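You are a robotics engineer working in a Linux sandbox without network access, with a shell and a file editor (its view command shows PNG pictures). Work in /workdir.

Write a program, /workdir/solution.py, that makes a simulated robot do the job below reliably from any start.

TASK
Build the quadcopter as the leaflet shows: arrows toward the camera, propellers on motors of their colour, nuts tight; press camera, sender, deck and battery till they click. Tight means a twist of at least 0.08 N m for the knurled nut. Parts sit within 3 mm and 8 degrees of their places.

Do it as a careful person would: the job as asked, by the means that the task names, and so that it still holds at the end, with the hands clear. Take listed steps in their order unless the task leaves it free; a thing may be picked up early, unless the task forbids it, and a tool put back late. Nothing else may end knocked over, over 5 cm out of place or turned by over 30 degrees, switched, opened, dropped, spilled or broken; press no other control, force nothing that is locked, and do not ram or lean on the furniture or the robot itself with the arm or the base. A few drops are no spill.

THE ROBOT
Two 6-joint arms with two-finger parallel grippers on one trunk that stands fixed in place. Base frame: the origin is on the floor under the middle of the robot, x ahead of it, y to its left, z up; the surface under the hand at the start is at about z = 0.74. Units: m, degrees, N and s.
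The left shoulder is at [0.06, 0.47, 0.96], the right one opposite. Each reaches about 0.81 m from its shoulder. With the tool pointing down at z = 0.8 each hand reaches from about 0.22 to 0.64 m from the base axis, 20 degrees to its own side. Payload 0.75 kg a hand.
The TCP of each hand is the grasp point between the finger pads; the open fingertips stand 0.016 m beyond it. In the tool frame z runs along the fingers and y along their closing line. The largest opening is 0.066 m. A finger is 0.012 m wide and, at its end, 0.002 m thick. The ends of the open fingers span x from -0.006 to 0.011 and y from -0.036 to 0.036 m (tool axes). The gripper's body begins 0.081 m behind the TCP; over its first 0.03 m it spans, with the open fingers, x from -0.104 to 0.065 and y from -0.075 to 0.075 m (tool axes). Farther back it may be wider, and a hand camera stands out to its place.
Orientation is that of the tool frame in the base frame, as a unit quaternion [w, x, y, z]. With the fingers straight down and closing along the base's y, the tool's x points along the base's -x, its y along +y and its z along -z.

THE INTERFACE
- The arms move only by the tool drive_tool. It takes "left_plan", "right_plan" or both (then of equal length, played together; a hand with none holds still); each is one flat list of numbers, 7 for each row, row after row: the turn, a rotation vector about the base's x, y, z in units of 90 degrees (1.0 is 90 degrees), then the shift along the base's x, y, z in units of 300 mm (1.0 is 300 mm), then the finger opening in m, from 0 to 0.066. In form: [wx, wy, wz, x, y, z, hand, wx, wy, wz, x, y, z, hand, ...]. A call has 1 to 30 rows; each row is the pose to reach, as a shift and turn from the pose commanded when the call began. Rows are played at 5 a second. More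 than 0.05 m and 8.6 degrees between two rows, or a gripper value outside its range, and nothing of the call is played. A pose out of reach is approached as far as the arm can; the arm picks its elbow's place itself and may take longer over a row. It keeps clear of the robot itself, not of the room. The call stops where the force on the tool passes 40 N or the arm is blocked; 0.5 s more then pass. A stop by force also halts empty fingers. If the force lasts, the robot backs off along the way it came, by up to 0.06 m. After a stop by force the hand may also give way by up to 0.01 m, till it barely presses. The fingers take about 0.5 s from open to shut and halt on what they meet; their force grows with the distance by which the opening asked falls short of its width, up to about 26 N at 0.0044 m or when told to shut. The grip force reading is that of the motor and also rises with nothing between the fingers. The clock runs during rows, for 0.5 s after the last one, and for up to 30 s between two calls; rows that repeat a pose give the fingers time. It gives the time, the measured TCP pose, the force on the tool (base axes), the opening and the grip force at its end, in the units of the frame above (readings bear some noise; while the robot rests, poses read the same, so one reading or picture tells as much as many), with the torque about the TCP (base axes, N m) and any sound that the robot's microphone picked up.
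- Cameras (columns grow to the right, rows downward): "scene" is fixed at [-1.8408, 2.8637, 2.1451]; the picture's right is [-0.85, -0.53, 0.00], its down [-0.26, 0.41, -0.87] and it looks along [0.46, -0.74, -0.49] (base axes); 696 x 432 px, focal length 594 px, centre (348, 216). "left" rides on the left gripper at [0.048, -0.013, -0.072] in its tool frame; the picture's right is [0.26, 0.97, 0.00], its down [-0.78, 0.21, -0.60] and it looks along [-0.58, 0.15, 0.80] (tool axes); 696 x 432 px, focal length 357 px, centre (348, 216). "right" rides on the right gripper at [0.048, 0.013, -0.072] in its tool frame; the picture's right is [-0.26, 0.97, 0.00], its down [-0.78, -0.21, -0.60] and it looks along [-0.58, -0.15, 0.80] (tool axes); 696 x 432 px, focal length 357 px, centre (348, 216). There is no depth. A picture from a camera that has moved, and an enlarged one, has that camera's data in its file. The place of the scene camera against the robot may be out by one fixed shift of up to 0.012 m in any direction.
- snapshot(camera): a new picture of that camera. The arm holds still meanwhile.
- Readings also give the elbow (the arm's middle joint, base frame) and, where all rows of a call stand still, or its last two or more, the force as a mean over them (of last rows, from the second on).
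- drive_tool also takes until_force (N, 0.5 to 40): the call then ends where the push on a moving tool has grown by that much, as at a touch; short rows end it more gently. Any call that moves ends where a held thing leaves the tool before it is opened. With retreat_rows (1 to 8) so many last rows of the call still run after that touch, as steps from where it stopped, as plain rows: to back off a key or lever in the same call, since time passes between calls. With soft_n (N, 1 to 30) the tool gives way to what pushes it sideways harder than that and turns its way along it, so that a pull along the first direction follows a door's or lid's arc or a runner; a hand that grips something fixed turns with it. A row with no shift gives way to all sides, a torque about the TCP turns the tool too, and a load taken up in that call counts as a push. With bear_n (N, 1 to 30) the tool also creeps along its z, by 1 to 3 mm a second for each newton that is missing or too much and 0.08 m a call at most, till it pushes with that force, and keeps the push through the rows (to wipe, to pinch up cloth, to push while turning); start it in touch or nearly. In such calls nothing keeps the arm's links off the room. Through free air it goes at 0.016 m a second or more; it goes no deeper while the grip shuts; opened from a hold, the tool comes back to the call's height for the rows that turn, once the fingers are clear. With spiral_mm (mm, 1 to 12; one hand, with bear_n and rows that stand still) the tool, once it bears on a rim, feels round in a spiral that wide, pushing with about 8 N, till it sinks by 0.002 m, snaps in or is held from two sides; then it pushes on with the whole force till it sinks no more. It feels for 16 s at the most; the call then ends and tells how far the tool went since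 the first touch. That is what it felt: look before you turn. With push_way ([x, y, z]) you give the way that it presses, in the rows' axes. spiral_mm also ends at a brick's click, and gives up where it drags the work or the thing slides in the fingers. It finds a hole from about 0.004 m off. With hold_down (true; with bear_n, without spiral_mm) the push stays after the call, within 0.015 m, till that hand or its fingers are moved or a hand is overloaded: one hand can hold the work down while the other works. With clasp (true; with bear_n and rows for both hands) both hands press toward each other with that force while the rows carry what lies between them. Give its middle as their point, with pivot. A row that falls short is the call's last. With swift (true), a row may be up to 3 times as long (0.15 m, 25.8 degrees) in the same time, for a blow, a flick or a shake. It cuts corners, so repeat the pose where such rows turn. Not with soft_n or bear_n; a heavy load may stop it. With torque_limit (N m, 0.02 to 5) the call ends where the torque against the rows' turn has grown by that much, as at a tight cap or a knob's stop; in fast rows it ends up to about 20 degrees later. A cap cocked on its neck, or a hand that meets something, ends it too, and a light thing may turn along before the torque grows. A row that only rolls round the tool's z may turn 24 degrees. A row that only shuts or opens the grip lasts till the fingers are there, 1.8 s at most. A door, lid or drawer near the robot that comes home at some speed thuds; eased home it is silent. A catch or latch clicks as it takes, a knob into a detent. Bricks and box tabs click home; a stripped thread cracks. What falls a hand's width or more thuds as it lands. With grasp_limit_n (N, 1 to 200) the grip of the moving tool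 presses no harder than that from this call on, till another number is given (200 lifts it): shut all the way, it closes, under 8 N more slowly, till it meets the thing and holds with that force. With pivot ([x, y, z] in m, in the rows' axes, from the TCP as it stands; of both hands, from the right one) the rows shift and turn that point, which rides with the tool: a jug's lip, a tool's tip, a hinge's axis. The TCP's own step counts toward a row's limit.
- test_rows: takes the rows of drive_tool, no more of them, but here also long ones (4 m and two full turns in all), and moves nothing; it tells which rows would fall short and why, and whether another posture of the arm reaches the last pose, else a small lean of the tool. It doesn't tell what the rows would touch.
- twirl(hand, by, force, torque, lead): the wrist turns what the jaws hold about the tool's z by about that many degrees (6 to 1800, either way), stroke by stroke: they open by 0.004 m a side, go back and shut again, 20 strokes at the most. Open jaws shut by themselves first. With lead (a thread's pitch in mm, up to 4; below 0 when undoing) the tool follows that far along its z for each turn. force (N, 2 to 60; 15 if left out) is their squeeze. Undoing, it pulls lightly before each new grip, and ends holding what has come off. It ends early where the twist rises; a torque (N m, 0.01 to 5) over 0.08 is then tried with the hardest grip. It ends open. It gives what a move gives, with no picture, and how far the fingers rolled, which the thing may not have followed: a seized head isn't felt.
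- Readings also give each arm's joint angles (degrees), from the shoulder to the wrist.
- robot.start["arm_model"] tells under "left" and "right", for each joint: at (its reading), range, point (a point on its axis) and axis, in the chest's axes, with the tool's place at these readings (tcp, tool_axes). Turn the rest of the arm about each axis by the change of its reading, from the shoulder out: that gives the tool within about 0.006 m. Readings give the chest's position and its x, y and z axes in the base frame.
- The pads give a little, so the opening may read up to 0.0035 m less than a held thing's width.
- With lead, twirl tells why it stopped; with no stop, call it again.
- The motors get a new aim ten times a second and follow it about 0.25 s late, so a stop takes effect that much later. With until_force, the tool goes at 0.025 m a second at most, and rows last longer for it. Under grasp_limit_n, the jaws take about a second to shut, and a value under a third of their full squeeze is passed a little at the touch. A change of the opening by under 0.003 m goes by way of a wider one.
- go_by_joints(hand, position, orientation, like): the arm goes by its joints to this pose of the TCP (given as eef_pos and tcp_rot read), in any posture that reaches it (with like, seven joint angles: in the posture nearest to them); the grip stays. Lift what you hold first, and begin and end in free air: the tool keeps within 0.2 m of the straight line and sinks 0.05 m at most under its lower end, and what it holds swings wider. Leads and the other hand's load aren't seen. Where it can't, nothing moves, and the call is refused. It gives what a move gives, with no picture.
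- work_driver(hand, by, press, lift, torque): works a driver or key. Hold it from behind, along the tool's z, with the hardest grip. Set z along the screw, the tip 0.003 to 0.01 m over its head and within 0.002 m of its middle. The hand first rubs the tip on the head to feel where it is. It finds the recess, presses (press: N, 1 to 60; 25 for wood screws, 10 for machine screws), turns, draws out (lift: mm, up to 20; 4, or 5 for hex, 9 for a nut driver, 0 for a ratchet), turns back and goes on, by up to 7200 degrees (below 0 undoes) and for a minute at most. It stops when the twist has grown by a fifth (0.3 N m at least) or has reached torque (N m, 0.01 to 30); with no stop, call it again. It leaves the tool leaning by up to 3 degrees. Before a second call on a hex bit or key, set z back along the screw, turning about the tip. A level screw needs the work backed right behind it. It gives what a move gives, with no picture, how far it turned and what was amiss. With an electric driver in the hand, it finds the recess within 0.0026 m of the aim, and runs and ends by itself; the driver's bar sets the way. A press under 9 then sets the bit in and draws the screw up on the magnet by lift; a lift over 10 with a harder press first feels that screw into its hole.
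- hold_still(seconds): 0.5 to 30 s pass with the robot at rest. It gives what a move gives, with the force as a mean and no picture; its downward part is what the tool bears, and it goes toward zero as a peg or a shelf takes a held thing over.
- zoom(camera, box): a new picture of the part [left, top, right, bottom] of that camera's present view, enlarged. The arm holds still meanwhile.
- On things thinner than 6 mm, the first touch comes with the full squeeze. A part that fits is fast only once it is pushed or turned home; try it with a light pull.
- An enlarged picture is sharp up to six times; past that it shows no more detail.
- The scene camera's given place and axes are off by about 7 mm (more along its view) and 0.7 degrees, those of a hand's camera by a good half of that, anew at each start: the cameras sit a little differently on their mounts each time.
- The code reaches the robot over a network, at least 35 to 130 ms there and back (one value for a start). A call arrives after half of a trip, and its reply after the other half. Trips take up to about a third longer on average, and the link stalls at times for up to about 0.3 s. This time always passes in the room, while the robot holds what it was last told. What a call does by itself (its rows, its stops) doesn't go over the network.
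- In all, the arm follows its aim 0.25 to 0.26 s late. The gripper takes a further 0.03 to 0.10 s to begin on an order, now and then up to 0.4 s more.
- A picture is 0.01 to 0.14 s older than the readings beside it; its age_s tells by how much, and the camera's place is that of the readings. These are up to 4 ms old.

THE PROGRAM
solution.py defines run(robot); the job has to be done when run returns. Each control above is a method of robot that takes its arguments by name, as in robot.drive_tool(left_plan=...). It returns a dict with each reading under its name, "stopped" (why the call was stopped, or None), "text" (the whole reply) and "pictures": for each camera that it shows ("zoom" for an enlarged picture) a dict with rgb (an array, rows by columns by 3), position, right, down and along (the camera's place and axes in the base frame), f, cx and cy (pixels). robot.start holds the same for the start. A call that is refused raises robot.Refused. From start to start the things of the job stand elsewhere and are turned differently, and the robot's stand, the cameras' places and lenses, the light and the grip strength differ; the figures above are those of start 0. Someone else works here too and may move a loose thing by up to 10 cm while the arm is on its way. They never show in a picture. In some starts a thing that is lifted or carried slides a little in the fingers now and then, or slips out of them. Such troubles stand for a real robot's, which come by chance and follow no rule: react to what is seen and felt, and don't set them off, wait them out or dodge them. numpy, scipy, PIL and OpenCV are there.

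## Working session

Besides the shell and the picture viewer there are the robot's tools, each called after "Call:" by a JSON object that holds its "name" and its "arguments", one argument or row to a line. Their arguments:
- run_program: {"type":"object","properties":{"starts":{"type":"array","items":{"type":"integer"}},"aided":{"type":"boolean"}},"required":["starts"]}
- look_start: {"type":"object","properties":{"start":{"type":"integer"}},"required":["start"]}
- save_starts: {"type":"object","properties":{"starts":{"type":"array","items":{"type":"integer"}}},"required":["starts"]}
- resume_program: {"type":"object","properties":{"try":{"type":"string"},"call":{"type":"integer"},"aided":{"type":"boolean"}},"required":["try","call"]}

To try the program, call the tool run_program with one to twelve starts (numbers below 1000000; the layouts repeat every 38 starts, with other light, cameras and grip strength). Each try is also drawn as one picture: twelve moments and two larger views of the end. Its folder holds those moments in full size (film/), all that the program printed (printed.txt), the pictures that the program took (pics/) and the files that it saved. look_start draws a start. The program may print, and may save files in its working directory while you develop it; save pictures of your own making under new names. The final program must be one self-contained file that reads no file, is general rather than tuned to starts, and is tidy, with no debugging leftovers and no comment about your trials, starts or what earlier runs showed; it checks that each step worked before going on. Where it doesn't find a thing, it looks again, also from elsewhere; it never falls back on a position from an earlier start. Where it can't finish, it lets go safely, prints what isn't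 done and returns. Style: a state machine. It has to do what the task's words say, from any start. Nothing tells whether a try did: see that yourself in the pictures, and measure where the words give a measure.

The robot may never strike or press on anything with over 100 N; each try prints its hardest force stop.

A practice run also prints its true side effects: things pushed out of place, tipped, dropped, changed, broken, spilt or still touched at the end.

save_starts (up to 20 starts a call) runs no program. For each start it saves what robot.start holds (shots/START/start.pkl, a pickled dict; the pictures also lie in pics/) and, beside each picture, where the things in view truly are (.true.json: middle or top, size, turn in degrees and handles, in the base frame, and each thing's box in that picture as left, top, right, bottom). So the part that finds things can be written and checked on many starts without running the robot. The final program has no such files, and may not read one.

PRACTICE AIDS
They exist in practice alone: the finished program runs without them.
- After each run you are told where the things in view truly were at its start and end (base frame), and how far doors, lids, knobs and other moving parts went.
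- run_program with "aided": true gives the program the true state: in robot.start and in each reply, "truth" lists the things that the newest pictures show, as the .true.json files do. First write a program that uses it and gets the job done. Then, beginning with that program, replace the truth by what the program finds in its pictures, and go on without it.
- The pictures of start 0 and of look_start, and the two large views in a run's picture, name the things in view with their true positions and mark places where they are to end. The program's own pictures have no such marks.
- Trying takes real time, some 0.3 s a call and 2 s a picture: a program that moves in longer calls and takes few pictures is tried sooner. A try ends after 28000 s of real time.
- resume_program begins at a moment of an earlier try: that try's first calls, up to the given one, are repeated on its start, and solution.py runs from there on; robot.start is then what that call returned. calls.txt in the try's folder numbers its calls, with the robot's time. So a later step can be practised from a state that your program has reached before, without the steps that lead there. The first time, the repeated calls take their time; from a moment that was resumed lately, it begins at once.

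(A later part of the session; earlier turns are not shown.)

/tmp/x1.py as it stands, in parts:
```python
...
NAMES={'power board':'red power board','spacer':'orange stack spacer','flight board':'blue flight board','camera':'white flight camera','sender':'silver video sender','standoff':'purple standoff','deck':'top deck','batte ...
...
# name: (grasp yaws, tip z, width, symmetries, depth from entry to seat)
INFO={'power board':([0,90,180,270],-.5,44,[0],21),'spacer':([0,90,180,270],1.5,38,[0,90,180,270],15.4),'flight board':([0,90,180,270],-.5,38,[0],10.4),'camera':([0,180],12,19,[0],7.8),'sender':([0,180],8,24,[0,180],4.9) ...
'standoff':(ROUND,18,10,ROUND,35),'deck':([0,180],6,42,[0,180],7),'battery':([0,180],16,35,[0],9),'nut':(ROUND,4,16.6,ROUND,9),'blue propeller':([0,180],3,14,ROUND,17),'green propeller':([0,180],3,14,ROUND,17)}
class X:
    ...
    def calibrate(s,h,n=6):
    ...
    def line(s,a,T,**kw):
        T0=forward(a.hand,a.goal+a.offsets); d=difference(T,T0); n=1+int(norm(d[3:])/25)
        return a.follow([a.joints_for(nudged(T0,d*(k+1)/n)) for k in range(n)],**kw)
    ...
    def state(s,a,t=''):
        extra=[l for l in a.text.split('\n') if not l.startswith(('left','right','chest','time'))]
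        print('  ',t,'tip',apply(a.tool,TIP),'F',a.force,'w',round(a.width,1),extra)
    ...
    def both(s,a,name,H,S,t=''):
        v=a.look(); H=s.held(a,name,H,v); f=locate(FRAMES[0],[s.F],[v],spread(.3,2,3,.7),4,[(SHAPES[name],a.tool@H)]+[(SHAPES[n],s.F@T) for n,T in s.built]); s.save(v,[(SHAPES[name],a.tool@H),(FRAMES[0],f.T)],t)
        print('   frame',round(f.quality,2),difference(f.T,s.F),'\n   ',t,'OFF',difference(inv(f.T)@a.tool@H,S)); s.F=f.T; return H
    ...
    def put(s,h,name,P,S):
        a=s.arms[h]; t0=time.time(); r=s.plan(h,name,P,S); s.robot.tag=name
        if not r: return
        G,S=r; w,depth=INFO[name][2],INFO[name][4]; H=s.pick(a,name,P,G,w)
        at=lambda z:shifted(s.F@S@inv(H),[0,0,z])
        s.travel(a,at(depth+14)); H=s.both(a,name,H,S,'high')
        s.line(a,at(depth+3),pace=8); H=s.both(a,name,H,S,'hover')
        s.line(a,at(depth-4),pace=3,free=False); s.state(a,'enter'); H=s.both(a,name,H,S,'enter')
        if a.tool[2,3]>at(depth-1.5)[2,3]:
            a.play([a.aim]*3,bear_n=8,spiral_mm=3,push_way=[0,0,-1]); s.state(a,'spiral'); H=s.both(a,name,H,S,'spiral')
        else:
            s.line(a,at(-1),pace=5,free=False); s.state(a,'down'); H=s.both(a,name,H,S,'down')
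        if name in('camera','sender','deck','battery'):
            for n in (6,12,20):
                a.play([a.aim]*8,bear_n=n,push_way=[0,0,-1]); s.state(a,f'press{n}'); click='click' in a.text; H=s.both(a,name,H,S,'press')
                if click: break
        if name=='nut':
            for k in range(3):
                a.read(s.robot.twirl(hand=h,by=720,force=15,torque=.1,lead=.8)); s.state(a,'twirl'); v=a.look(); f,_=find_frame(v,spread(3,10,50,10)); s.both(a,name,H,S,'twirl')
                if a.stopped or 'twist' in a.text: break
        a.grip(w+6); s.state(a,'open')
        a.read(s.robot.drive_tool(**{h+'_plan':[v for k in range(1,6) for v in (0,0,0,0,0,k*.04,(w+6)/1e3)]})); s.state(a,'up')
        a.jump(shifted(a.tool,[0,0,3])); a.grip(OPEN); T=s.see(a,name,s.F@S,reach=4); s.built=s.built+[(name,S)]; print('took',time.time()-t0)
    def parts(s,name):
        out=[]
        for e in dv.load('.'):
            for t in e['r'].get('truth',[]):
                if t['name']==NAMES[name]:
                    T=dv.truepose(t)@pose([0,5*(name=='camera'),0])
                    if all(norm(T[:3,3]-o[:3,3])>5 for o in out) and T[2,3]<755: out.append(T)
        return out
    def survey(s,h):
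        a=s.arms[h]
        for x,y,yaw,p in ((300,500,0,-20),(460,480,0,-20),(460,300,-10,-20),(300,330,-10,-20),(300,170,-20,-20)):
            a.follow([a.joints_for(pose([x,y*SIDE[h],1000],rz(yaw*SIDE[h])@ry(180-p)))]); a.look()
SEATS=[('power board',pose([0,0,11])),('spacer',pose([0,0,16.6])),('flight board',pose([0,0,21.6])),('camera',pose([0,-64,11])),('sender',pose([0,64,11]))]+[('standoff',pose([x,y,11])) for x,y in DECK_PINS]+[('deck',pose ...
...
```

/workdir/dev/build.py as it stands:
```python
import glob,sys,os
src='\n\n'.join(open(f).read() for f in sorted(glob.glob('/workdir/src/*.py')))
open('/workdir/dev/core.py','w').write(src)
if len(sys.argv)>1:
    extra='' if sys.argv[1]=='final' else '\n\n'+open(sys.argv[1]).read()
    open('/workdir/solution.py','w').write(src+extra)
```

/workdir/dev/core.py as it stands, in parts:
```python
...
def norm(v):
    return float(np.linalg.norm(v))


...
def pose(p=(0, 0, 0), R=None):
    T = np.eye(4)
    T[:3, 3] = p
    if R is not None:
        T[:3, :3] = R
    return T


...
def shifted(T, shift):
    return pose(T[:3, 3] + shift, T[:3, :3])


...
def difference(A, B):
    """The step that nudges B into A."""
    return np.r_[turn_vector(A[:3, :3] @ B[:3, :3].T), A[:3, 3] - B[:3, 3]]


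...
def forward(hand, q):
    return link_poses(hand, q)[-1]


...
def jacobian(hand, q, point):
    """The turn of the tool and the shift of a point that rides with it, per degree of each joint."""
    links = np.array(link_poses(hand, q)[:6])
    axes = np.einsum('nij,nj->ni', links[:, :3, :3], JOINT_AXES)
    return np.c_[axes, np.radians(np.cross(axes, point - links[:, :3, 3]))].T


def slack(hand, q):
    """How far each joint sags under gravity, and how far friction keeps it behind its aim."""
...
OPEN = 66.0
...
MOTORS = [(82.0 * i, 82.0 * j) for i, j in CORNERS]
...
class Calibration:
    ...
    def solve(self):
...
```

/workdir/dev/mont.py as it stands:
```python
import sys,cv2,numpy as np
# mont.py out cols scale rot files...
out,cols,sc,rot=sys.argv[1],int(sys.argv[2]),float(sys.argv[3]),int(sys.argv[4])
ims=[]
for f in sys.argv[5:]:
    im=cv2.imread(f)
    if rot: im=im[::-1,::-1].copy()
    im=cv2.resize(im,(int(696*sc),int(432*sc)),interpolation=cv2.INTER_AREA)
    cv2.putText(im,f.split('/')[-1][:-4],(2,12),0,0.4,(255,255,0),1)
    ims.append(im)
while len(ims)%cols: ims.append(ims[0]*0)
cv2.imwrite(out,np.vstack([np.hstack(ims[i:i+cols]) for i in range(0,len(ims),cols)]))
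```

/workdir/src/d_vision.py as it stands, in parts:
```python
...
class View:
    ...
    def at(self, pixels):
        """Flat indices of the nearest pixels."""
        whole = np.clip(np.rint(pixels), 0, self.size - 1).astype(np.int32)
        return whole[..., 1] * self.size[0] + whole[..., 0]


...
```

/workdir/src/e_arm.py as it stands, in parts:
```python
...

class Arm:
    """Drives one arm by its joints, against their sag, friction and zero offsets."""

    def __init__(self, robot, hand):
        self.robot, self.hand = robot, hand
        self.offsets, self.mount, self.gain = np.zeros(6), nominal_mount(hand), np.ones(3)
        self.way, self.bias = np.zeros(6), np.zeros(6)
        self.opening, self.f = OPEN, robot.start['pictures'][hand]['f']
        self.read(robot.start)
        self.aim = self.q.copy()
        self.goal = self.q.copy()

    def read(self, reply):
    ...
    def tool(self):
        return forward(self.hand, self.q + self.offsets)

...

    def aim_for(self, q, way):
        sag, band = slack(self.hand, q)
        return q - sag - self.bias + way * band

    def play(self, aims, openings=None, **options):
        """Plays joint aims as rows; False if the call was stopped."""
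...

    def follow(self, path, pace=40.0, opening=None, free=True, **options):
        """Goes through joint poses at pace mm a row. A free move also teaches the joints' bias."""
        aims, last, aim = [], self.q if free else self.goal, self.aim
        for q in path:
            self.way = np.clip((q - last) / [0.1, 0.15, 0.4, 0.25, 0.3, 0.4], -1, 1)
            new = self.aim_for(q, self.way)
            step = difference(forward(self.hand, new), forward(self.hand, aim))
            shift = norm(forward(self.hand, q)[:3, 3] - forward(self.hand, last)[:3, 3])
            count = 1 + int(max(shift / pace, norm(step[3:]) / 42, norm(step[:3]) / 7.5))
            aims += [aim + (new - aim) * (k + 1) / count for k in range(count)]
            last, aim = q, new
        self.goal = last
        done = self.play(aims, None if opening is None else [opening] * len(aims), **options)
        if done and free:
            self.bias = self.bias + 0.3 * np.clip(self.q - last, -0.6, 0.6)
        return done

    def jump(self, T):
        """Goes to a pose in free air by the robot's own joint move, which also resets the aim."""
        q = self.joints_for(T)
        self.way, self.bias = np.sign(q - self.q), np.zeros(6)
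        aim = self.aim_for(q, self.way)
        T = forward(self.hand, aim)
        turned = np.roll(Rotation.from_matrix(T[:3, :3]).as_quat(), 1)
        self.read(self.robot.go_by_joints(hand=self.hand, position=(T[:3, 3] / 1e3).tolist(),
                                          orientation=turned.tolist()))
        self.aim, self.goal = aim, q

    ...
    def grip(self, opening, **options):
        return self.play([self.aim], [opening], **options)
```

```bash
cd /workdir; grep -v "frame\|see\|err" runs/012_start0/out.txt | cut -c1-330
```

```text
left [-0.   -0.07  0.4   1.77 -0.41 -0.77] [1.   0.12 0.21 0.1  0.13 0.19 1.   1.   1.   2.5  2.5  2.5 ] [0.08 0.16 0.04 0.07 0.08 0.25] 3
PLAN power board (270, 0)
   shut tip [361.49 268.52 750.51] F [ 1.6 -0.5  0.4] w 42.9 []
   held 0.53 [-0.78 -0.13 -0.06  0.12  0.08 -0.16]
   lifted tip [361.3  268.97 775.65] F [-0.3 -1.4 -3.2] w 42.9 []
   held 0.54 [ 0.01 -0.1   0.04 -0.01  0.    0.06]
   held 0.52 [ 0.09 -0.53  0.04  0.09 -0.02 -0.15]
    high OFF [-0.3   0.27  0.01 -1.21  0.   37.3 ]
   held 0.51 [-0.   -0.11 -0.01 -0.03  0.01  0.04]
    hover OFF [-0.04  0.01  0.13 -0.59 -1.07 23.63]
   enter tip [450.85  58.7  771.57] F [-5.8  5.5  6.7] w 42.9 []
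   held 0.52 [-0.09  0.64 -0.04  0.02  0.01 -0.04]
    enter OFF [ 0.13  0.12  0.18 -1.24 -2.21 21.75]
   spiral tip [446.03  63.29 751.22] F [ 3.2 -4.4  5.8] w 42.9 ['the left tool went since the first touch: [-0.0047, 0.0047, -0.0203]', 'stopped in row 3 (left hand): it sank and bears again, or is held from two sides; the commanded pose is now the measured one']
   held 0.42 [-0.29  1.08  0.03  0.06  0.01 -0.32]
    spiral OFF [ 1.7  -0.34  0.29  0.16  0.63  1.73]
   open tip [445.76  62.78 751.37] F [ 1.6 -2.   0.4] w 49.9 []
   up tip [443.79  64.88 796.7 ] F [ 0.  -0.5 -3.3] w 49.9 []
took 48.489755630493164
PLAN spacer (90, 0)
   shut tip [433.29 268.96 753.93] F [ 1.9 -0.9  0.2] w 36.9 []
   held 0.83 [ 0.01  0.21 -0.23  0.19  0.04  0.12]
   lifted tip [432.99 269.34 779.47] F [ 0.6  0.1 -3.4] w 36.9 []
   held 0.82 [ 0.02 -0.27  0.03 -0.06 -0.    0.1 ]
   held 0.74 [-0.36 -0.22 -0.1  -0.04  0.04  0.08]
    high OFF [-0.27 -0.1  -0.04 -1.33  1.55 33.7 ]
   held 0.73 [ 0.24  0.01  0.06  0.02 -0.   -0.03]
    hover OFF [ 0.15  0.03 -0.21  0.32  0.53 19.77]
   enter tip [447.79  61.61 773.65] F [-1.2  1.6  7.3] w 36.9 []
   held 0.74 [-0.13  0.25 -0.03  0.03 -0.01 -0.08]
    enter OFF [-0.35  0.15  0.26 -1.38 -2.25 15.75]
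   spiral tip [443.73  65.09 758.36] F [-1.4  2.1  4.2] w 36.9 ['the left tool went since the first touch: [-0.0042, 0.0038, -0.0153]', 'stopped in row 3 (left hand): it sank and bears again, or is held from two sides; the commanded pose is now the measured one']
   held 0.57 [-0.99  0.36 -0.1   0.1   0.06 -0.33]
    spiral OFF [-0.23 -0.67  0.19 -0.35 -0.35  0.61]
   open tip [443.82  65.18 758.36] F [ 0.2 -0.7  0.6] w 43.9 []
   up tip [441.94  67.92 803.74] F [ 1.  -1.7 -2.2] w 43.9 []
took 45.24871611595154
PLAN flight board (180, 0)
   shut tip [502.09 269.68 750.01] F [-4.9  0.9  1.6] w 36.9 []
   held 0.59 [ 0.61 -0.06 -0.01 -0.12  0.03 -0.2 ]
   lifted tip [502.93 270.09 775.02] F [ 1.2 -1.  -3.3] w 36.9 []
   held 0.59 [ 0.12 -0.07  0.05  0.02 -0.01 -0.05]
   held 0.6 [-0.11  0.43 -0.02  0.06  0.01 -0.02]
    high OFF [-0.17 -0.75 -0.01  1.29  1.38 24.36]
   held 0.61 [-0.01 -0.03 -0.03 -0.02 -0.    0.02]
    hover OFF [-0.12 -0.03 -0.09  0.23  0.11 14.56]
   enter tip [443.53  66.24 767.28] F [-1.8  2.   1.6] w 36.9 []
   held 0.6 [ 0.09  0.02  0.04  0.01 -0.   -0.01]
    enter OFF [ 0.03 -0.09 -0.1   0.   -0.09  6.11]
   down tip [443.57  65.88 762.29] F [-4.8  4.7  6.7] w 36.9 []
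   held 0.52 [-0.21 -0.05 -0.09  0.    0.03 -0.  ]
    down OFF [-0.41  0.13 -0.04 -0.19 -0.25  1.17]
   open tip [443.69  65.5  762.57] F [-1.   0.   0.4] w 43.9 []
   up tip [439.8   71.36 797.79] F [ 1.6 -2.4 -2.3] w 43.9 []
took 47.20940661430359
PLAN camera (0, -10)
   shut tip [410.11 449.91 757.9 ] F [ 0.6  0.1 12.5] w 17.4 []
   held 0.17 [-1.31 -1.42  4.16  0.29  0.84 -0.02]
   lifted tip [408.45 452.18 782.68] F [ 0.2 -0.8 -3.5] w 16.1 []
   held 0.22 [-0.4   0.87 -1.52  0.74  0.16  0.17]
   held 0.2 [-1.02  0.03 -1.34 -0.    0.56 -0.08]
    high OFF [ 1.16  0.21  0.92 -0.72 -2.24 22.15]
   held 0.21 [-1.45 -0.34 -0.99 -0.09  0.45  0.24]
    hover OFF [ 1.83 -0.39  0.63  0.69  0.8  10.03]
   enter tip [504.92  54.11 769.94] F [ 7.6 -7.1 -1.3] w 15.9 []
   held 0.24 [-2.14 -0.11 -0.94 -0.05  0.6   0.32]
    enter OFF [ 1.81  0.25  0.38 -0.72 -0.02  5.47]
   down tip [505.4   53.31 769.87] F [ 6.6 -5.3  1.1] w 15.9 []
   held 0.49 [-6.81 -0.64 -2.14 -0.55  1.46  0.75]
    down OFF [ 6.63 -0.04  0.95 -1.05 -0.06  4.42]
   press6 tip [506.22  52.66 769.64] F [-0.8  1.4  8.4] w 15.9 []
   held 0.47 [-0.16 -0.61  0.46 -0.3   0.04  0.08]
    press OFF [ 6.1  -0.44  0.66 -1.08 -0.73  4.26]
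   press12 tip [507.33  52.01 769.72] F [-6.   6.2 13.9] w 15.9 []
   held 0.46 [ 0.07 -0.39  0.01 -0.14 -0.    0.04]
    press OFF [ 5.71 -0.71  0.53 -1.13 -1.1   4.3 ]
   press20 tip [508.52  50.5  769.77] F [-12.8  11.5  23.2] w 15.9 []
   held 0.47 [ 0.2  -0.4   0.02 -0.15 -0.01  0.12]
    press OFF [ 5.16 -0.9   0.56 -1.26 -1.33  4.12]
   open tip [508.52  50.5  770.37] F [-2.4  2.3 -0.9] w 25.0 []
   up tip [502.9   54.99 790.24] F [ 0.3 -0.9 -3.4] w 25.0 []
took 76.57697343826294
PLAN sender (180, 0)
   shut tip [459.34 482.92 752.61] F [-2.4 -0.4 21. ] w 13.0 []
   held 0.25 [ 1.97 -0.44  0.43  2.81  0.03  0.46]
   lifted tip [457.21 482.69 771.24] F [ 0.5  0.1 -4.3] w 13.0 []
   held 0.41 [-2.61 -0.79 -0.15  2.55  0.76 -0.11]
   held 0.43 [ 0.55  1.86 -1.16  1.95 -0.08 -0.35]
    high OFF [ 1.34 -2.22  0.91  1.3   1.44 11.75]
   held 0.41 [ 0.87 -0.14  1.5   0.33 -0.88 -1.31]
    hover OFF [ 1.14 -0.15 -1.34  1.27  2.96  4.1 ]
   enter tip [377.59  73.46 766.67] F [-0.1  0.2  6.1] w 13.0 []
   held 0.32 [-0.56  3.23 -0.33 -0.05  0.3   0.33]
    enter OFF [-0.61 -2.97  0.37 -0.91  0.08  0.05]
   down tip [377.21  72.61 765.58] F [ 5.1 -6.9 -1.3] w 13.0 []
   held 0.27 [-0.99  4.28 -0.75 -0.27  0.76 -0.29]
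    down OFF [-1.6  -3.92  0.73 -2.99 -0.54 -1.41]
   press6 tip [377.99  71.4  764.09] F [-5.   3.7 11.2] w 13.0 []
   held 0.32 [0.39 3.34 1.26 1.52 0.16 0.9 ]
    press OFF [-1.89 -6.67 -0.22 -2.78 -1.91 -3.98]
   press12 tip [378.08  71.22 763.98] F [-4.2  3.7 14.5] w 13.0 []
   held 0.34 [ 0.13  0.45 -0.3   0.01  0.03  0.39]
    press OFF [-1.78 -7.    0.08 -2.88 -1.97 -4.41]
   press20 tip [378.29  71.   763.86] F [-7.8  9.4 20.9] w 13.0 []
   held 0.33 [ 0.11  0.06 -0.31 -0.04  0.01  0.11]
    press OFF [-1.69 -6.97  0.38 -3.01 -2.07 -4.59]
   open tip [375.49  69.31 763.92] F [ 0.3 -2.4  0.7] w 29.6 []
   up tip [375.5   76.63 796.94] F [ 0.  -0.6 -3.8] w 29.9 []
took 76.37396550178528
```

```bash
cd /workdir/runs/012_start0; grep -A9 "PLAN camera\|PLAN sender" out.txt | cut -c1-200; ls v*.jpg | tr '\n' ' '; python ../../dev/mont.py /tmp/m.png 3 0.75 0 v002* v006* v030* v031* v032* v034* v036* v041* v043* v044* v045* v047*
```

```text
PLAN camera (0, -10)
   see camera 0.66 [ 0.15  0.21  0.6  -1.14  4.56 -1.62]
   see camera 0.5 [ 0.2  -0.02  0.09 -0.1   0.12 -0.13]
   err [ 0.1   0.06  0.19 -1.53  1.52 -1.04]
   err [-0.05  0.21 -0.16 -2.12  1.06 -0.52]
   err [ 0.07  0.19  0.16 -0.92  0.75 -0.8 ]
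   see camera 0.08 [-0.01  0.   -1.28 -0.21 -0.31 -0.38]
   shut tip [410.11 449.91 757.9 ] F [ 0.6  0.1 12.5] w 17.4 []
   held 0.17 [-1.31 -1.42  4.16  0.29  0.84 -0.02]
   lifted tip [408.45 452.18 782.68] F [ 0.2 -0.8 -3.5] w 16.1 []
--
PLAN sender (180, 0)
   see sender 0.56 [ 0.05 -0.41 -1.57 -0.56  5.82 -2.25]
   see sender 0.54 [ 0.15  0.25  0.44 -0.09 -0.25 -0.8 ]
   err [-0.19  0.4   0.44 -2.28 -0.77 -7.61]
   err [ 0.12  0.61  0.36 -2.94 -1.14 -7.6 ]
   err [-0.14  0.61  0.22 -3.04 -1.04 -7.55]
   see sender 0.5 [ 0.21  0.07 -0.17  0.77  0.21 -1.1 ]
   shut tip [459.34 482.92 752.61] F [-2.4 -0.4 21. ] w 13.0 []
   held 0.25 [ 1.97 -0.44  0.43  2.81  0.03  0.46]
   lifted tip [457.21 482.69 771.24] F [ 0.5  0.1 -4.3] w 13.0 []
v000_powerboard.jpg v001_powerboard.jpg v002_powerboard.jpg v003_held.jpg v004_held.jpg v005_high.jpg v006_hover.jpg v007_enter.jpg v008_spiral.jpg v009_powerboard.jpg v010_spacer.jpg v011_spacer.jpg v012_spacer.jpg v013_held.jpg v014_held.jpg v015_high.jpg v016_hover.jpg v017_enter.jpg v018_spiral.jpg v019_spacer.jpg v020_flightboard.jpg v021_flightboard.jpg v022_flightboard.jpg v023_held.jpg v024_held.jpg v025_high.jpg v026_hover.jpg v027_enter.jpg v028_down.jpg v029_flightboard.jpg v030_camera.jpg v031_camera.jpg v032_camera.jpg v033_held.jpg v034_held.jpg v035_high.jpg v036_hover.jpg v037_enter.jpg v038_down.jpg v039_press.jpg v040_press.jpg v041_press.jpg v042_camera.jpg v043_sender.jpg v044_sender.jpg v045_sender.jpg v046_held.jpg v047_held.jpg v048_high.jpg v049_hover.jpg v050_enter.jpg v051_down.jpg v052_press.jpg v053_press.jpg v054_press.jpg v055_sender.jpg 
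```

View /tmp/m.png

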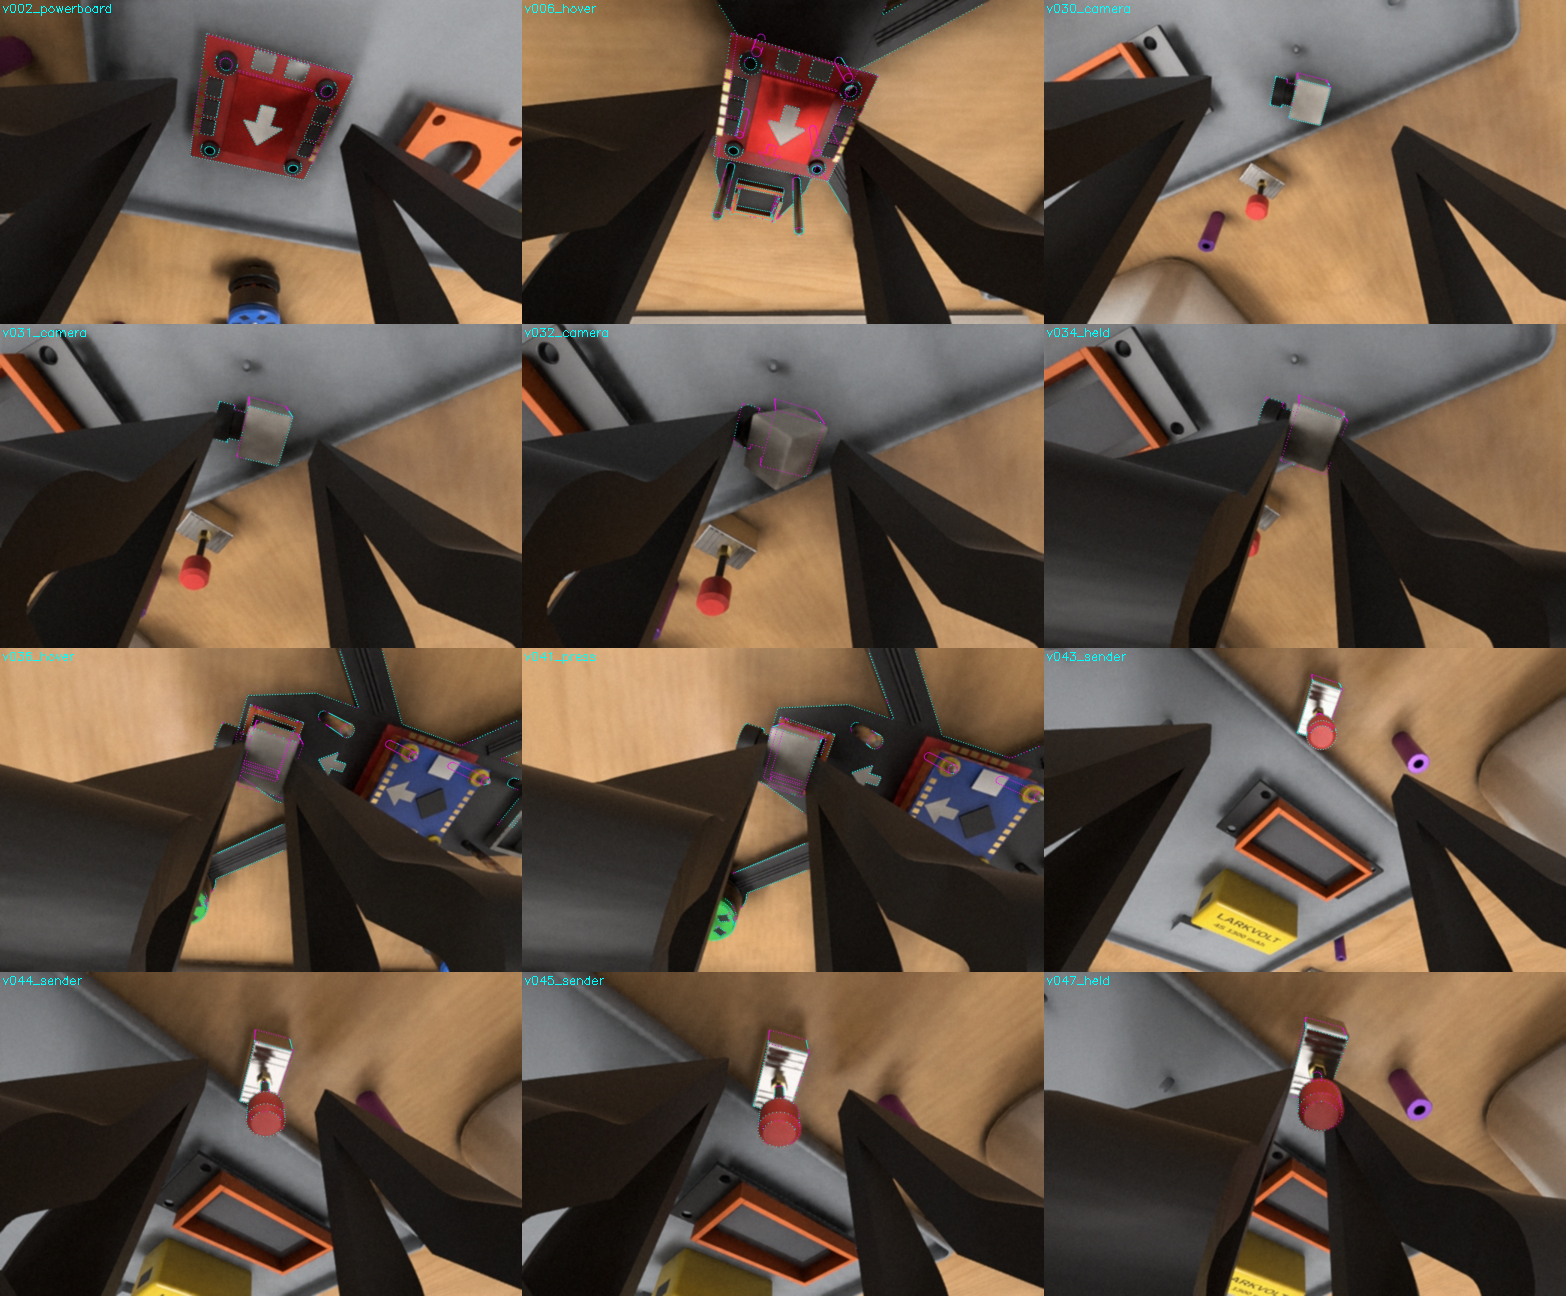

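```bash
cd /workdir; grep "frame\|see" runs/012_start0/out.txt | head -24 | cut -c1-200; python - <<'E'
p='/workdir/src/e_arm.py'; s=open(p).read()
a=s.index("    def follow("); b=s.index("    def jump(")
s=s[:a]+'''    def steps(self, a, b, least=1):
        """Aims from a to b, each within one row's reach of the last."""
        for count in itertools.count(least):
            aims = np.linspace(a, b, count + 1)
            poses = [forward(self.hand, aim) for aim in aims]
            gaps = np.array([difference(*pair) for pair in zip(poses, poses[1:])]).reshape(-1, 2, 3)
            if (np.linalg.norm(gaps, axis=2) < [8.2, 47]).all() and np.abs(b - a).max() < 20 * count:
                return list(aims[1:])

    def follow(self, path, pace=40.0, opening=None, free=True, **options):
        """Goes through joint poses at pace mm a row. A free move also teaches the joints' bias."""
        aims, last = [self.aim], self.q
        for q in path:
            shift = norm(forward(self.hand, q)[:3, 3] - forward(self.hand, last)[:3, 3])
            aims += self.steps(aims[-1], self.aim_for(q, q - last), 1 + int(shift / pace))
            last = q
        self.goal = last
        done = self.play(aims[1:], None if opening is None else [opening] * len(aims), **options)
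        if done and free:
            self.bias = self.bias + 0.3 * np.clip(self.q - last, -0.6, 0.6)
        return done

    def bearing(self, force, point, slide=(0, 0, 0)):
        """The aim that presses a point straight down from here, while the wrist alone turns it
        by slide[0] degrees and shifts it by slide[1:]."""
        J = jacobian(self.hand, self.q + self.offsets, point)
        wrist = J[2:5, 3:]
        step = np.r_[0, 0, 0, np.linalg.solve(wrist.T @ wrist + 0.03 * np.eye(3), wrist.T @ slide)]
        push = -force * np.degrees(J[5]) / 1e3 * COMPLIANCE
        return self.aim_for(self.q + step, step + [0, np.sign(force), 0, 0, 0, 0]) + push

    def bear(self, force, point, slide=(0, 0, 0), rows=1):
        return self.play(self.steps(self.aim, self.bearing(force, point, slide), rows))

'''+s[b:]
s=s.replace('''    def aim_for(self, q, way):
        sag, band = slack(self.hand, q)
        return q - sag - self.bias + way * band
''','''    def aim_for(self, q, step):
        """The aim that brings the joints to q by this step."""
        sag, band = slack(self.hand, q)
        return q - sag - self.bias + band * np.clip(step / [0.1, 0.15, 0.4, 0.2, 0.2, 0.4], -1, 1)
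''').replace('''        self.way, self.bias = np.sign(q - self.q), np.zeros(6)
        aim = self.aim_for(q, self.way)
''','''        self.bias = np.zeros(6)
        aim = self.aim_for(q, q - self.q)
''').replace("self.way, self.bias = np.zeros(6), np.zeros(6)","self.bias = np.zeros(6)").replace("class Arm:","COMPLIANCE = np.array([0.12, 0.141, 0.107, 0.7, 0.45, 0.7])\n\n\nclass Arm:")
open(p,'w').write(s)
p='/workdir/dev/exp.py'; s=open(p).read()
s=s.replace("'camera':([0,180]","'camera':([90,270]").replace("'sender':([0,180]","'sender':([90,270]").replace("'deck':([0,180]","'deck':([90,270]").replace("'battery':([0,180]","'battery':([90,270]")
a=s.index("        s.line(a,at(depth+3),pace=8)"); b=s.index("        if name=='nut':")
s=s[:a]+'''        s.line(a,at(depth+1.5),pace=8); H=s.both(a,name,H,S,'hover')
        for k in range(10):
            e=difference(s.F@S,a.tool@H); r=0 if k<3 else .8
            if name in('nut','standoff') or 'prop' in name: e[2]=0
            a.bear(4 if k else 3,(a.tool@H)[:3,3],e[2:5]+[0,r*np.cos(k*2.4),r*np.sin(k*2.4)]); s.state(a,f'feel{k}'); H=s.both(a,name,H,S,'feel')
            if a.tool[2,3]<at((3.8 if name=='camera' else depth)-1.5)[2,3]: break
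        T=a.tool; T[2,3]=at(.5)[2,3]
        s.line(a,T,pace=5,free=False); s.state(a,'down'); H=s.both(a,name,H,S,'down')
        for n in (4,8,12,16,22,28) if name in('camera','sender','deck','battery') else (4,):
            a.bear(n,(a.tool@H)[:3,3],rows=2); s.state(a,f'press{n}'); click='click' in a.text; H=s.both(a,name,H,S,'press')
            if click: break
        a.bear(0,(a.tool@H)[:3,3])
'''+s[b:]
s=s.replace("T0=forward(a.hand,a.goal+a.offsets)","T0=a.tool")
s=s.replace('''        a.read(s.robot.drive_tool(**{h+'_plan':[v for k in range(1,6) for v in (0,0,0,0,0,k*.04,(w+6)/1e3)]})); s.state(a,'up')
        a.jump(shifted(a.tool,[0,0,3])); a.grip(OPEN)''','''        if name=='nut':
            a.read(s.robot.drive_tool(**{h+'_plan':[v for k in range(1,6) for v in (0,0,0,0,0,k*.04,(w+6)/1e3)]})); a.jump(shifted(a.tool,[0,0,3]))
        else: s.line(a,shifted(a.tool,[0,0,45]),pace=12)
        a.grip(OPEN)''')
open(p,'w').write(s)
E
cat dev/exp.py > /tmp/x1.py; cat >> /tmp/x1.py <<'E'
def run(robot):
    x=X(robot)
    if x.F[1,3]>-50:
        x.survey('left'); x.calibrate('left',8); P={n:x.parts(n) for n in NAMES}
        for n,S in SEATS[3:]:
            if P[n]: x.put('left',n,P[n].pop(0),S)
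    else:
        x.survey('right'); x.calibrate('right',8); P={n:x.parts(n) for n in NAMES}
        for i in (0,1):
            n=['blue propeller','green propeller'][i]; x.put('right',n,P[n].pop(0),pose([*MOTORS[i],30]))
        for i in (0,1): x.put('right','nut',P['nut'].pop(0),pose([*MOTORS[i],38]))
E
python dev/build.py /tmp/x1.py
```

```text
   see power board 0.53 [ 0.4  -0.14  0.31  0.9   4.37 -0.19]
   see power board 0.54 [ 0.    0.22  0.06  0.14 -0.01  0.14]
   see power board 0.54 [ 0.05  0.03  0.01 -0.16 -0.04 -0.18]
   frame 0.62 [-0.06 -0.23 -0.16  0.24 -0.11 -0.54] 
   frame 0.63 [-0.07 -0.07  0.03  0.24  0.03 -0.11] 
   frame 0.63 [-0.05  0.06 -0.01 -0.19  0.01  0.21] 
   frame 0.6 [ 0.05  0.15  0.21 -2.55  2.66  0.01] 
   see power board 0.49 [ 0.01  0.16  0.33 -0.31  0.53  0.77]
   see spacer 0.85 [ 0.02  0.04  0.27  0.98  4.99 -0.58]
   see spacer 0.87 [-0.1  -0.08  0.03 -0.   -0.46  0.02]
   see spacer 0.88 [-0.03 -0.18  0.01  0.1   0.28 -0.28]
   frame 0.6 [ 0.02 -0.2  -0.04  0.25  0.27 -0.01] 
   frame 0.63 [-0.01  0.06  0.02 -0.18 -0.05 -0.02] 
   frame 0.6 [-0.06  0.09 -0.09 -0.04 -0.01  0.02] 
   frame 0.6 [ 0.09 -0.06  0.26 -2.54  2.2   0.19] 
   see spacer 0.69 [-0.06 -0.04 -0.02  0.2   0.1   0.34]
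   see flight board 0.56 [-0.09  0.15  0.31  0.71  5.57 -0.17]
   see flight board 0.58 [ 0.03  0.17 -0.04  0.43 -0.2  -0.25]
   see flight board 0.56 [ 0.11  0.13  0.05 -0.42  0.03 -0.07]
   frame 0.58 [-0.1   0.27 -0.1  -0.27  0.05  0.61] 
   frame 0.62 [-0.01  0.05  0.04 -0.1  -0.12 -0.17] 
   frame 0.59 [-0.01 -0.01 -0.03 -0.01  0.15  0.06] 
   frame 0.57 [-0.08  0.03  0.09 -0.05 -0.16 -0.04] 
   see flight board 0.59 [ 0.4  -0.04 -0.33 -2.33  1.99  1.13]
```

Call:
{"name": "run_program", "arguments": {
  "starts": [23,1],
  "aided": true
}}

```text
start 23: the program ran to its end; ended at 242 s after 265 calls; force stops 0; side effects: none; picture: runs/013_start23/film.png
truly, at the start (base frame, m): quadcopter frame middle [0.418, -0.026, 0.763], turned -89.0 degrees; red power board middle [0.35, 0.22, 0.754], turned -2.0 degrees; orange stack spacer middle [0.42, 0.217, 0.753], turned -92.0 degrees; blue flight board middle [0.49, 0.215, 0.754], turned -92.0 degrees; purple standoff middle [0.315, 0.309, 0.758], turned 35.0 degrees; purple standoff middle [0.412, 0.106, 0.754], turned -134.0 degrees; purple standoff middle [0.578, 0.241, 0.758], turned -153.0 degrees; blue propeller middle [0.349, -0.326, 0.756], turned -87.0 degrees; green propeller middle [0.481, -0.333, 0.756], turned -98.0 degrees; blue propeller middle [0.547, -0.337, 0.756], turned -89.0 degrees; green propeller middle [0.415, -0.33, 0.756], turned -100.0 degrees; white flight camera middle [0.544, 0.208, 0.754], turned -154.0 degrees; top deck middle [0.506, 0.359, 0.757], turned -92.0 degrees; yellow flight battery middle [0.513, 0.284, 0.759], turned -92.0 degrees; knurled nut middle [0.637, -0.376, 0.746], turned 154.0 degrees; knurled nut middle [0.603, -0.074,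 0.746], turned -82.0 degrees
truly, at the end (base frame, m): quadcopter frame middle [0.412, -0.018, 0.763], turned -90.0 degrees; red power board middle [0.35, 0.22, 0.754], turned -2.0 degrees; orange stack spacer middle [0.42, 0.218, 0.753], turned -92.0 degrees; blue flight board middle [0.49, 0.215, 0.754], turned -92.0 degrees; blue propeller middle [0.349, -0.326, 0.756], turned -87.0 degrees; green propeller middle [0.481, -0.333, 0.756], turned -98.0 degrees; blue propeller middle [0.547, -0.337, 0.756], turned -89.0 degrees; green propeller middle [0.415, -0.33, 0.756], turned -100.0 degrees; white flight camera middle [0.343, -0.019, 0.761], turned -89.0 degrees; silver video sender middle [0.547, 0.002, 0.762], turned -15.0 degrees; top deck middle [0.412, -0.018, 0.785], turned 90.0 degrees; yellow flight battery middle [0.504, 0.302, 0.759], turned 63.0 degrees; knurled nut middle [0.637, -0.376, 0.746], turned 154.0 degrees; knurled nut middle [0.603, -0.074, 0.746], turned -82.0 degrees; grey electronics tray middle [0.448, 0.287, 0.747], turned -92.0 degrees; grey propeller tray middle [0.449, -0.306, 0.749], turned -93.0 degrees

start 1: the program ran to its end; ended at 157 s after 164 calls; force stops 0; side effects: none; picture: runs/013_start1/film.png
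truly, at the start (base frame, m): quadcopter frame middle [0.378, -0.119, 0.763], turned -95.0 degrees; red power board middle [0.36, 0.115, 0.754], turned 0.0 degrees; orange stack spacer middle [0.43, 0.115, 0.753], turned -90.0 degrees; blue flight board middle [0.5, 0.115, 0.754], turned -90.0 degrees; purple standoff middle [0.279, 0.207, 0.754], turned 54.0 degrees; purple standoff middle [0.425, 0.064, 0.758], turned 77.0 degrees; purple standoff middle [0.316, 0.111, 0.758], turned -157.0 degrees; blue propeller middle [0.374, -0.451, 0.756], turned -77.0 degrees; green propeller middle [0.505, -0.436, 0.756], turned -88.0 degrees; blue propeller middle [0.57, -0.428, 0.756], turned -79.0 degrees; green propeller middle [0.439, -0.443, 0.756], turned -90.0 degrees; silver video sender middle [0.413, 0.328, 0.762], turned 4.0 degrees; top deck middle [0.564, -0.013, 0.746], turned -51.0 degrees; yellow flight battery middle [0.496, 0.185, 0.759], turned -61.0 degrees; knurled nut middle [0.501, -0.272, 0.746], turned 170.0 degrees; knurled nut middle [0.488, -0.337, 0.75], turned 83.0 degrees
truly, at the end (base frame, m): quadcopter frame middle [0.378, -0.119, 0.763], turned -94.0 degrees; red power board middle [0.36, 0.115, 0.754], turned 0.0 degrees; orange stack spacer middle [0.43, 0.115, 0.753], turned -90.0 degrees; blue flight board middle [0.5, 0.115, 0.754], turned -90.0 degrees; purple standoff middle [0.279, 0.207, 0.754], turned 54.0 degrees; purple standoff middle [0.425, 0.064, 0.758], turned 77.0 degrees; purple standoff middle [0.316, 0.111, 0.758], turned -157.0 degrees; blue propeller middle [0.302, -0.032, 0.774], turned 55.0 degrees; blue propeller middle [0.462, -0.106, 0.803], turned -36.0 degrees; green propeller middle [0.378, -0.207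, 0.803], turned -47.0 degrees; white flight camera middle [0.292, 0.018, 0.75], turned 27.0 degrees; silver video sender middle [0.413, 0.328, 0.762], turned 4.0 degrees; top deck middle [0.564, -0.013, 0.746], turned -51.0 degrees; yellow flight battery middle [0.496, 0.185, 0.759], turned -61.0 degrees; knurled nut middle [0.302, -0.031, 0.789], turned -150.0 degrees; knurled nut middle [0.329, -0.122, 0.797], turned 126.0 degrees
```

```bash
cd /workdir; cat > dev/brief.sh <<'E'
grep -v "  frame\|  see\|  err\|  held" $1 | sed -e 's/  */ /g' -e 's/ \[\]//' | awk '/OFF/{printf " |"; $1=""; print; next} {printf "\n%s",$0}' | grep -v '^$' | cut -c1-420
E
sh dev/brief.sh runs/013_start1/out.txt
```

```text
right [-0. -0.16 0.13 0.75 0. -3.65] [1. 1. 1. 2.5 2.5 2.5 1. 0.1 0.16 0.06 0.11 0.14] [0.14 0.12 0.05 0.18 0.13 0.19] 6
PLAN blue propeller (0, 0)
 shut tip [ 372.8 -448.93 756.64] F [ 2. 1.4 -0.1] w 12.9
 lifted tip [ 373.02 -448.93 781.24] F [-0.1 -0.6 -3.6] w 12.9 | OFF [-0.27 1.13 0.01 0.09 -0.05 30.68]
 | OFF [ 0.07 0.05 -0.08 -0.02 -0.04 18.63]
 feel0 tip [301.22 -29.48 790.57] F [1.3 1.2 1.1] w 12.9 | OFF [ 0.12 0.08 -0.09 -1.07 0.58 16.85]
 feel1 tip [299.71 -31.33 787.27] F [-2. -2.6 0.7] w 12.9 | OFF [-0.29 -0.22 -0.25 0.15 -0.07 13.59]
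 down tip [300.25 -30.9 774.32] F [0.7 0. 2.1] w 12.9 | OFF [-0.11 -0.35 -0.21 -0.17 0.04 0.76]
 press4 tip [299.81 -31.45 772.96] F [-1. -2.8 4.6] w 12.9 | OFF [ 0.03 -0.67 -0.24 0.05 -0.04 -0.35]
 open tip [299.73 -31.3 773.19] F [ 1.4 2.9 -1. ] w 20.1
took 50.092888832092285
PLAN green propeller (180, 0)
 shut tip [ 504.86 -433.63 755.68] F [0.7 0.8 1.4] w 12.9
 lifted tip [ 504.64 -433.85 781.12] F [ 0.6 -0.5 -3.1] w 12.9 | OFF [-2.03 0.45 -0.03 0.31 0.17 32.53]
 | OFF [-0.25 0.21 -0.19 0.27 0.14 17.9 ]
 feel0 tip [ 287.94 -195.75 789.68] F [-0.7 -1.8 1.4] w 12.9 | OFF [-0.06 0.05 -0.18 1.01 -0.19 16.37]
 feel1 tip [ 288.07 -194.98 787.51] F [-0.6 0.1 2.2] w 12.9 | OFF [-0.33 0.2 -0.2 0.3 -0.22 14.5 ]
 down tip [ 288.17 -194.96 772.88] F [1. 0.3 2.5] w 12.9 | OFF [ 0.06 0.11 -0.11 -0.08 -0.14 -0.26]
 press4 tip [ 288.26 -194.96 772.68] F [ 0.2 -1.5 4.9] w 12.9 | OFF [ 0.25 0.08 -0.1 -0.01 -0.16 -0.42]
 open tip [ 288.31 -194.82 772.82] F [-1.2 0.2 -0.8] w 20.1
took 44.706133127212524
PLAN nut (210, 0)
 shut tip [ 497.02 -272.14 744.39] F [-1.8 -1.8 4.4] w 19.4
 lifted tip [ 493.77 -273.45 764.7 ] F [ 3.8 1.5 -5.4] w 18.7 | OFF [-0.4 1.3 0.3 2.16 -3.57 21.65]
 | OFF [-1.07 -1.49 -0.46 1.96 -0.73 9.58]
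 feel0 tip [298.34 -36.21 792.43] F [-0.6 0.6 1.2] w 18.0 | OFF [-1.06 -1.26 -0.84 0.3 0.29 6.86]
 down tip [299.17 -35. 789.53] F [-0.8 -1.4 4.4] w 18.0 | OFF [-0.69 -1.62 -0.86 -1.17 1.16 3.74]
 press4 tip [298.93 -35.11 789.13] F [-4.2 -6.2 4.1] w 17.7 | OFF [-0.19 -1.95 -1.63 -1.13 1.21 3.29]
 twirl tip [299.03 -34.85 789.4 ] F [0.3 0. 2.1] w 18.4 ['fingers rolled: 0.0', 'strokes: 0', 'stopped: the jaws are shut, and hold nothing'] | OFF [ 0.09 -1.84 -1.94 -1.05 1.26 4.05]
 open tip [299.18 -34.59 789.46] F [0.6 1.5 0.3] w 22.8
took 82.1336317062378
PLAN nut (300, 0)
 shut tip [ 485.13 -348.88 747.1 ] F [-2.2 -0.2 1.9] w 0.0
 lifted tip [ 484.68 -349.72 771.67] F [ 0.2 0.3 -2.7] w 0.0 | OFF [ 0.2 0.18 0.17 -3.33 -3.07 21.87]
 | OFF [ 0.11 -0.01 -0.54 -7.12 -6.45 9.41]
 feel0 tip [ 299.08 -204.84 792.15] F [-1.9 -1.4 1. ] w 0.0 | OFF [ 1.59 -1.73 -0.86 -5.51 -1.8 8.92]
 feel1 tip [ 300.24 -210.28 791.38] F [-2.2 -1.1 2.3] w 0.0 | OFF [ 1.95 -3.22 -0.82 0.4 2.38 8.1 ]
 feel2 tip [ 299.77 -210.54 791.3 ] F [ 0.4 -0.7 4.4] w 0.0 | OFF [ 1.53 -3.08 -1.02 -0.16 5.06 8.31]
 feel3 tip [ 296.64 -211.01 791.4 ] F [ 0.7 -2.7 4.2] w 0.0 | OFF [ 0.46 -3.24 -1.65 -3.39 2.9 8.77]
 feel4 tip [ 294.08 -213.23 791.39] F [0.4 0.4 3.9] w 0.0 | OFF [-0.31 -3.9 -1.28 -2.05 -0.06 8.76]
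 feel5 tip [ 293.77 -214.46 791.45] F [-2.7 -1.2 4.1] w 0.0 | OFF [-0.36 -4.34 -1.25 0.13 3.7 8.86]
 feel6 tip [ 292.31 -214.81 791.32] F [-0.3 -2.2 4.7] w 0.0 | OFF [-1.42 -4.09 -1.07 3.17 7.89 8.66]
 feel7 tip [ 286.74 -213.58 791.52] F [ 1.1 -1.1 2.9] w 0.0 | OFF [-3.26 -3.6 -0.94 4.43 8.01 8.82]
 feel8 tip [ 283.52 -211.67 791.6 ] F [ 0.3 -2.3 4.7] w 0.0 | OFF [-4.86 -2.57 -0.3 4.93 9.82 9.24]
 feel9 tip [ 274.38 -206.95 791.75] F [-1.5 -3.3 2.3] w 0.0 | OFF [-7.64 -1.33 0.02 1.34 1.12 9.42]
 down tip [ 274.15 -207.71 788.69] F [-4.8 -5.6 21.3] w 0.0 | OFF [-7.89 -1.53 0.88 3.6 1.5 6.24]
 press4 tip [ 274.43 -207.32 789.99] F [-2.7 -3.4 14.3] w 0.0 | OFF [-7.84 -1.53 1.41 4.27 2.86 7.54]
 twirl tip [ 274.25 -206.73 791.56] F [-0.2 0. 2.4] w 0.0 ['fingers rolled: 0.0', 'strokes: 0', 'stopped: the jaws are shut, and hold nothing'] | OFF [-7.92 -1.46 1.67 0.96 3.41 9.36]
 open tip [ 273.68 -205. 792.8 ] F [-1.6 1. 3.5] w 22.4
took 89.97310590744019
```

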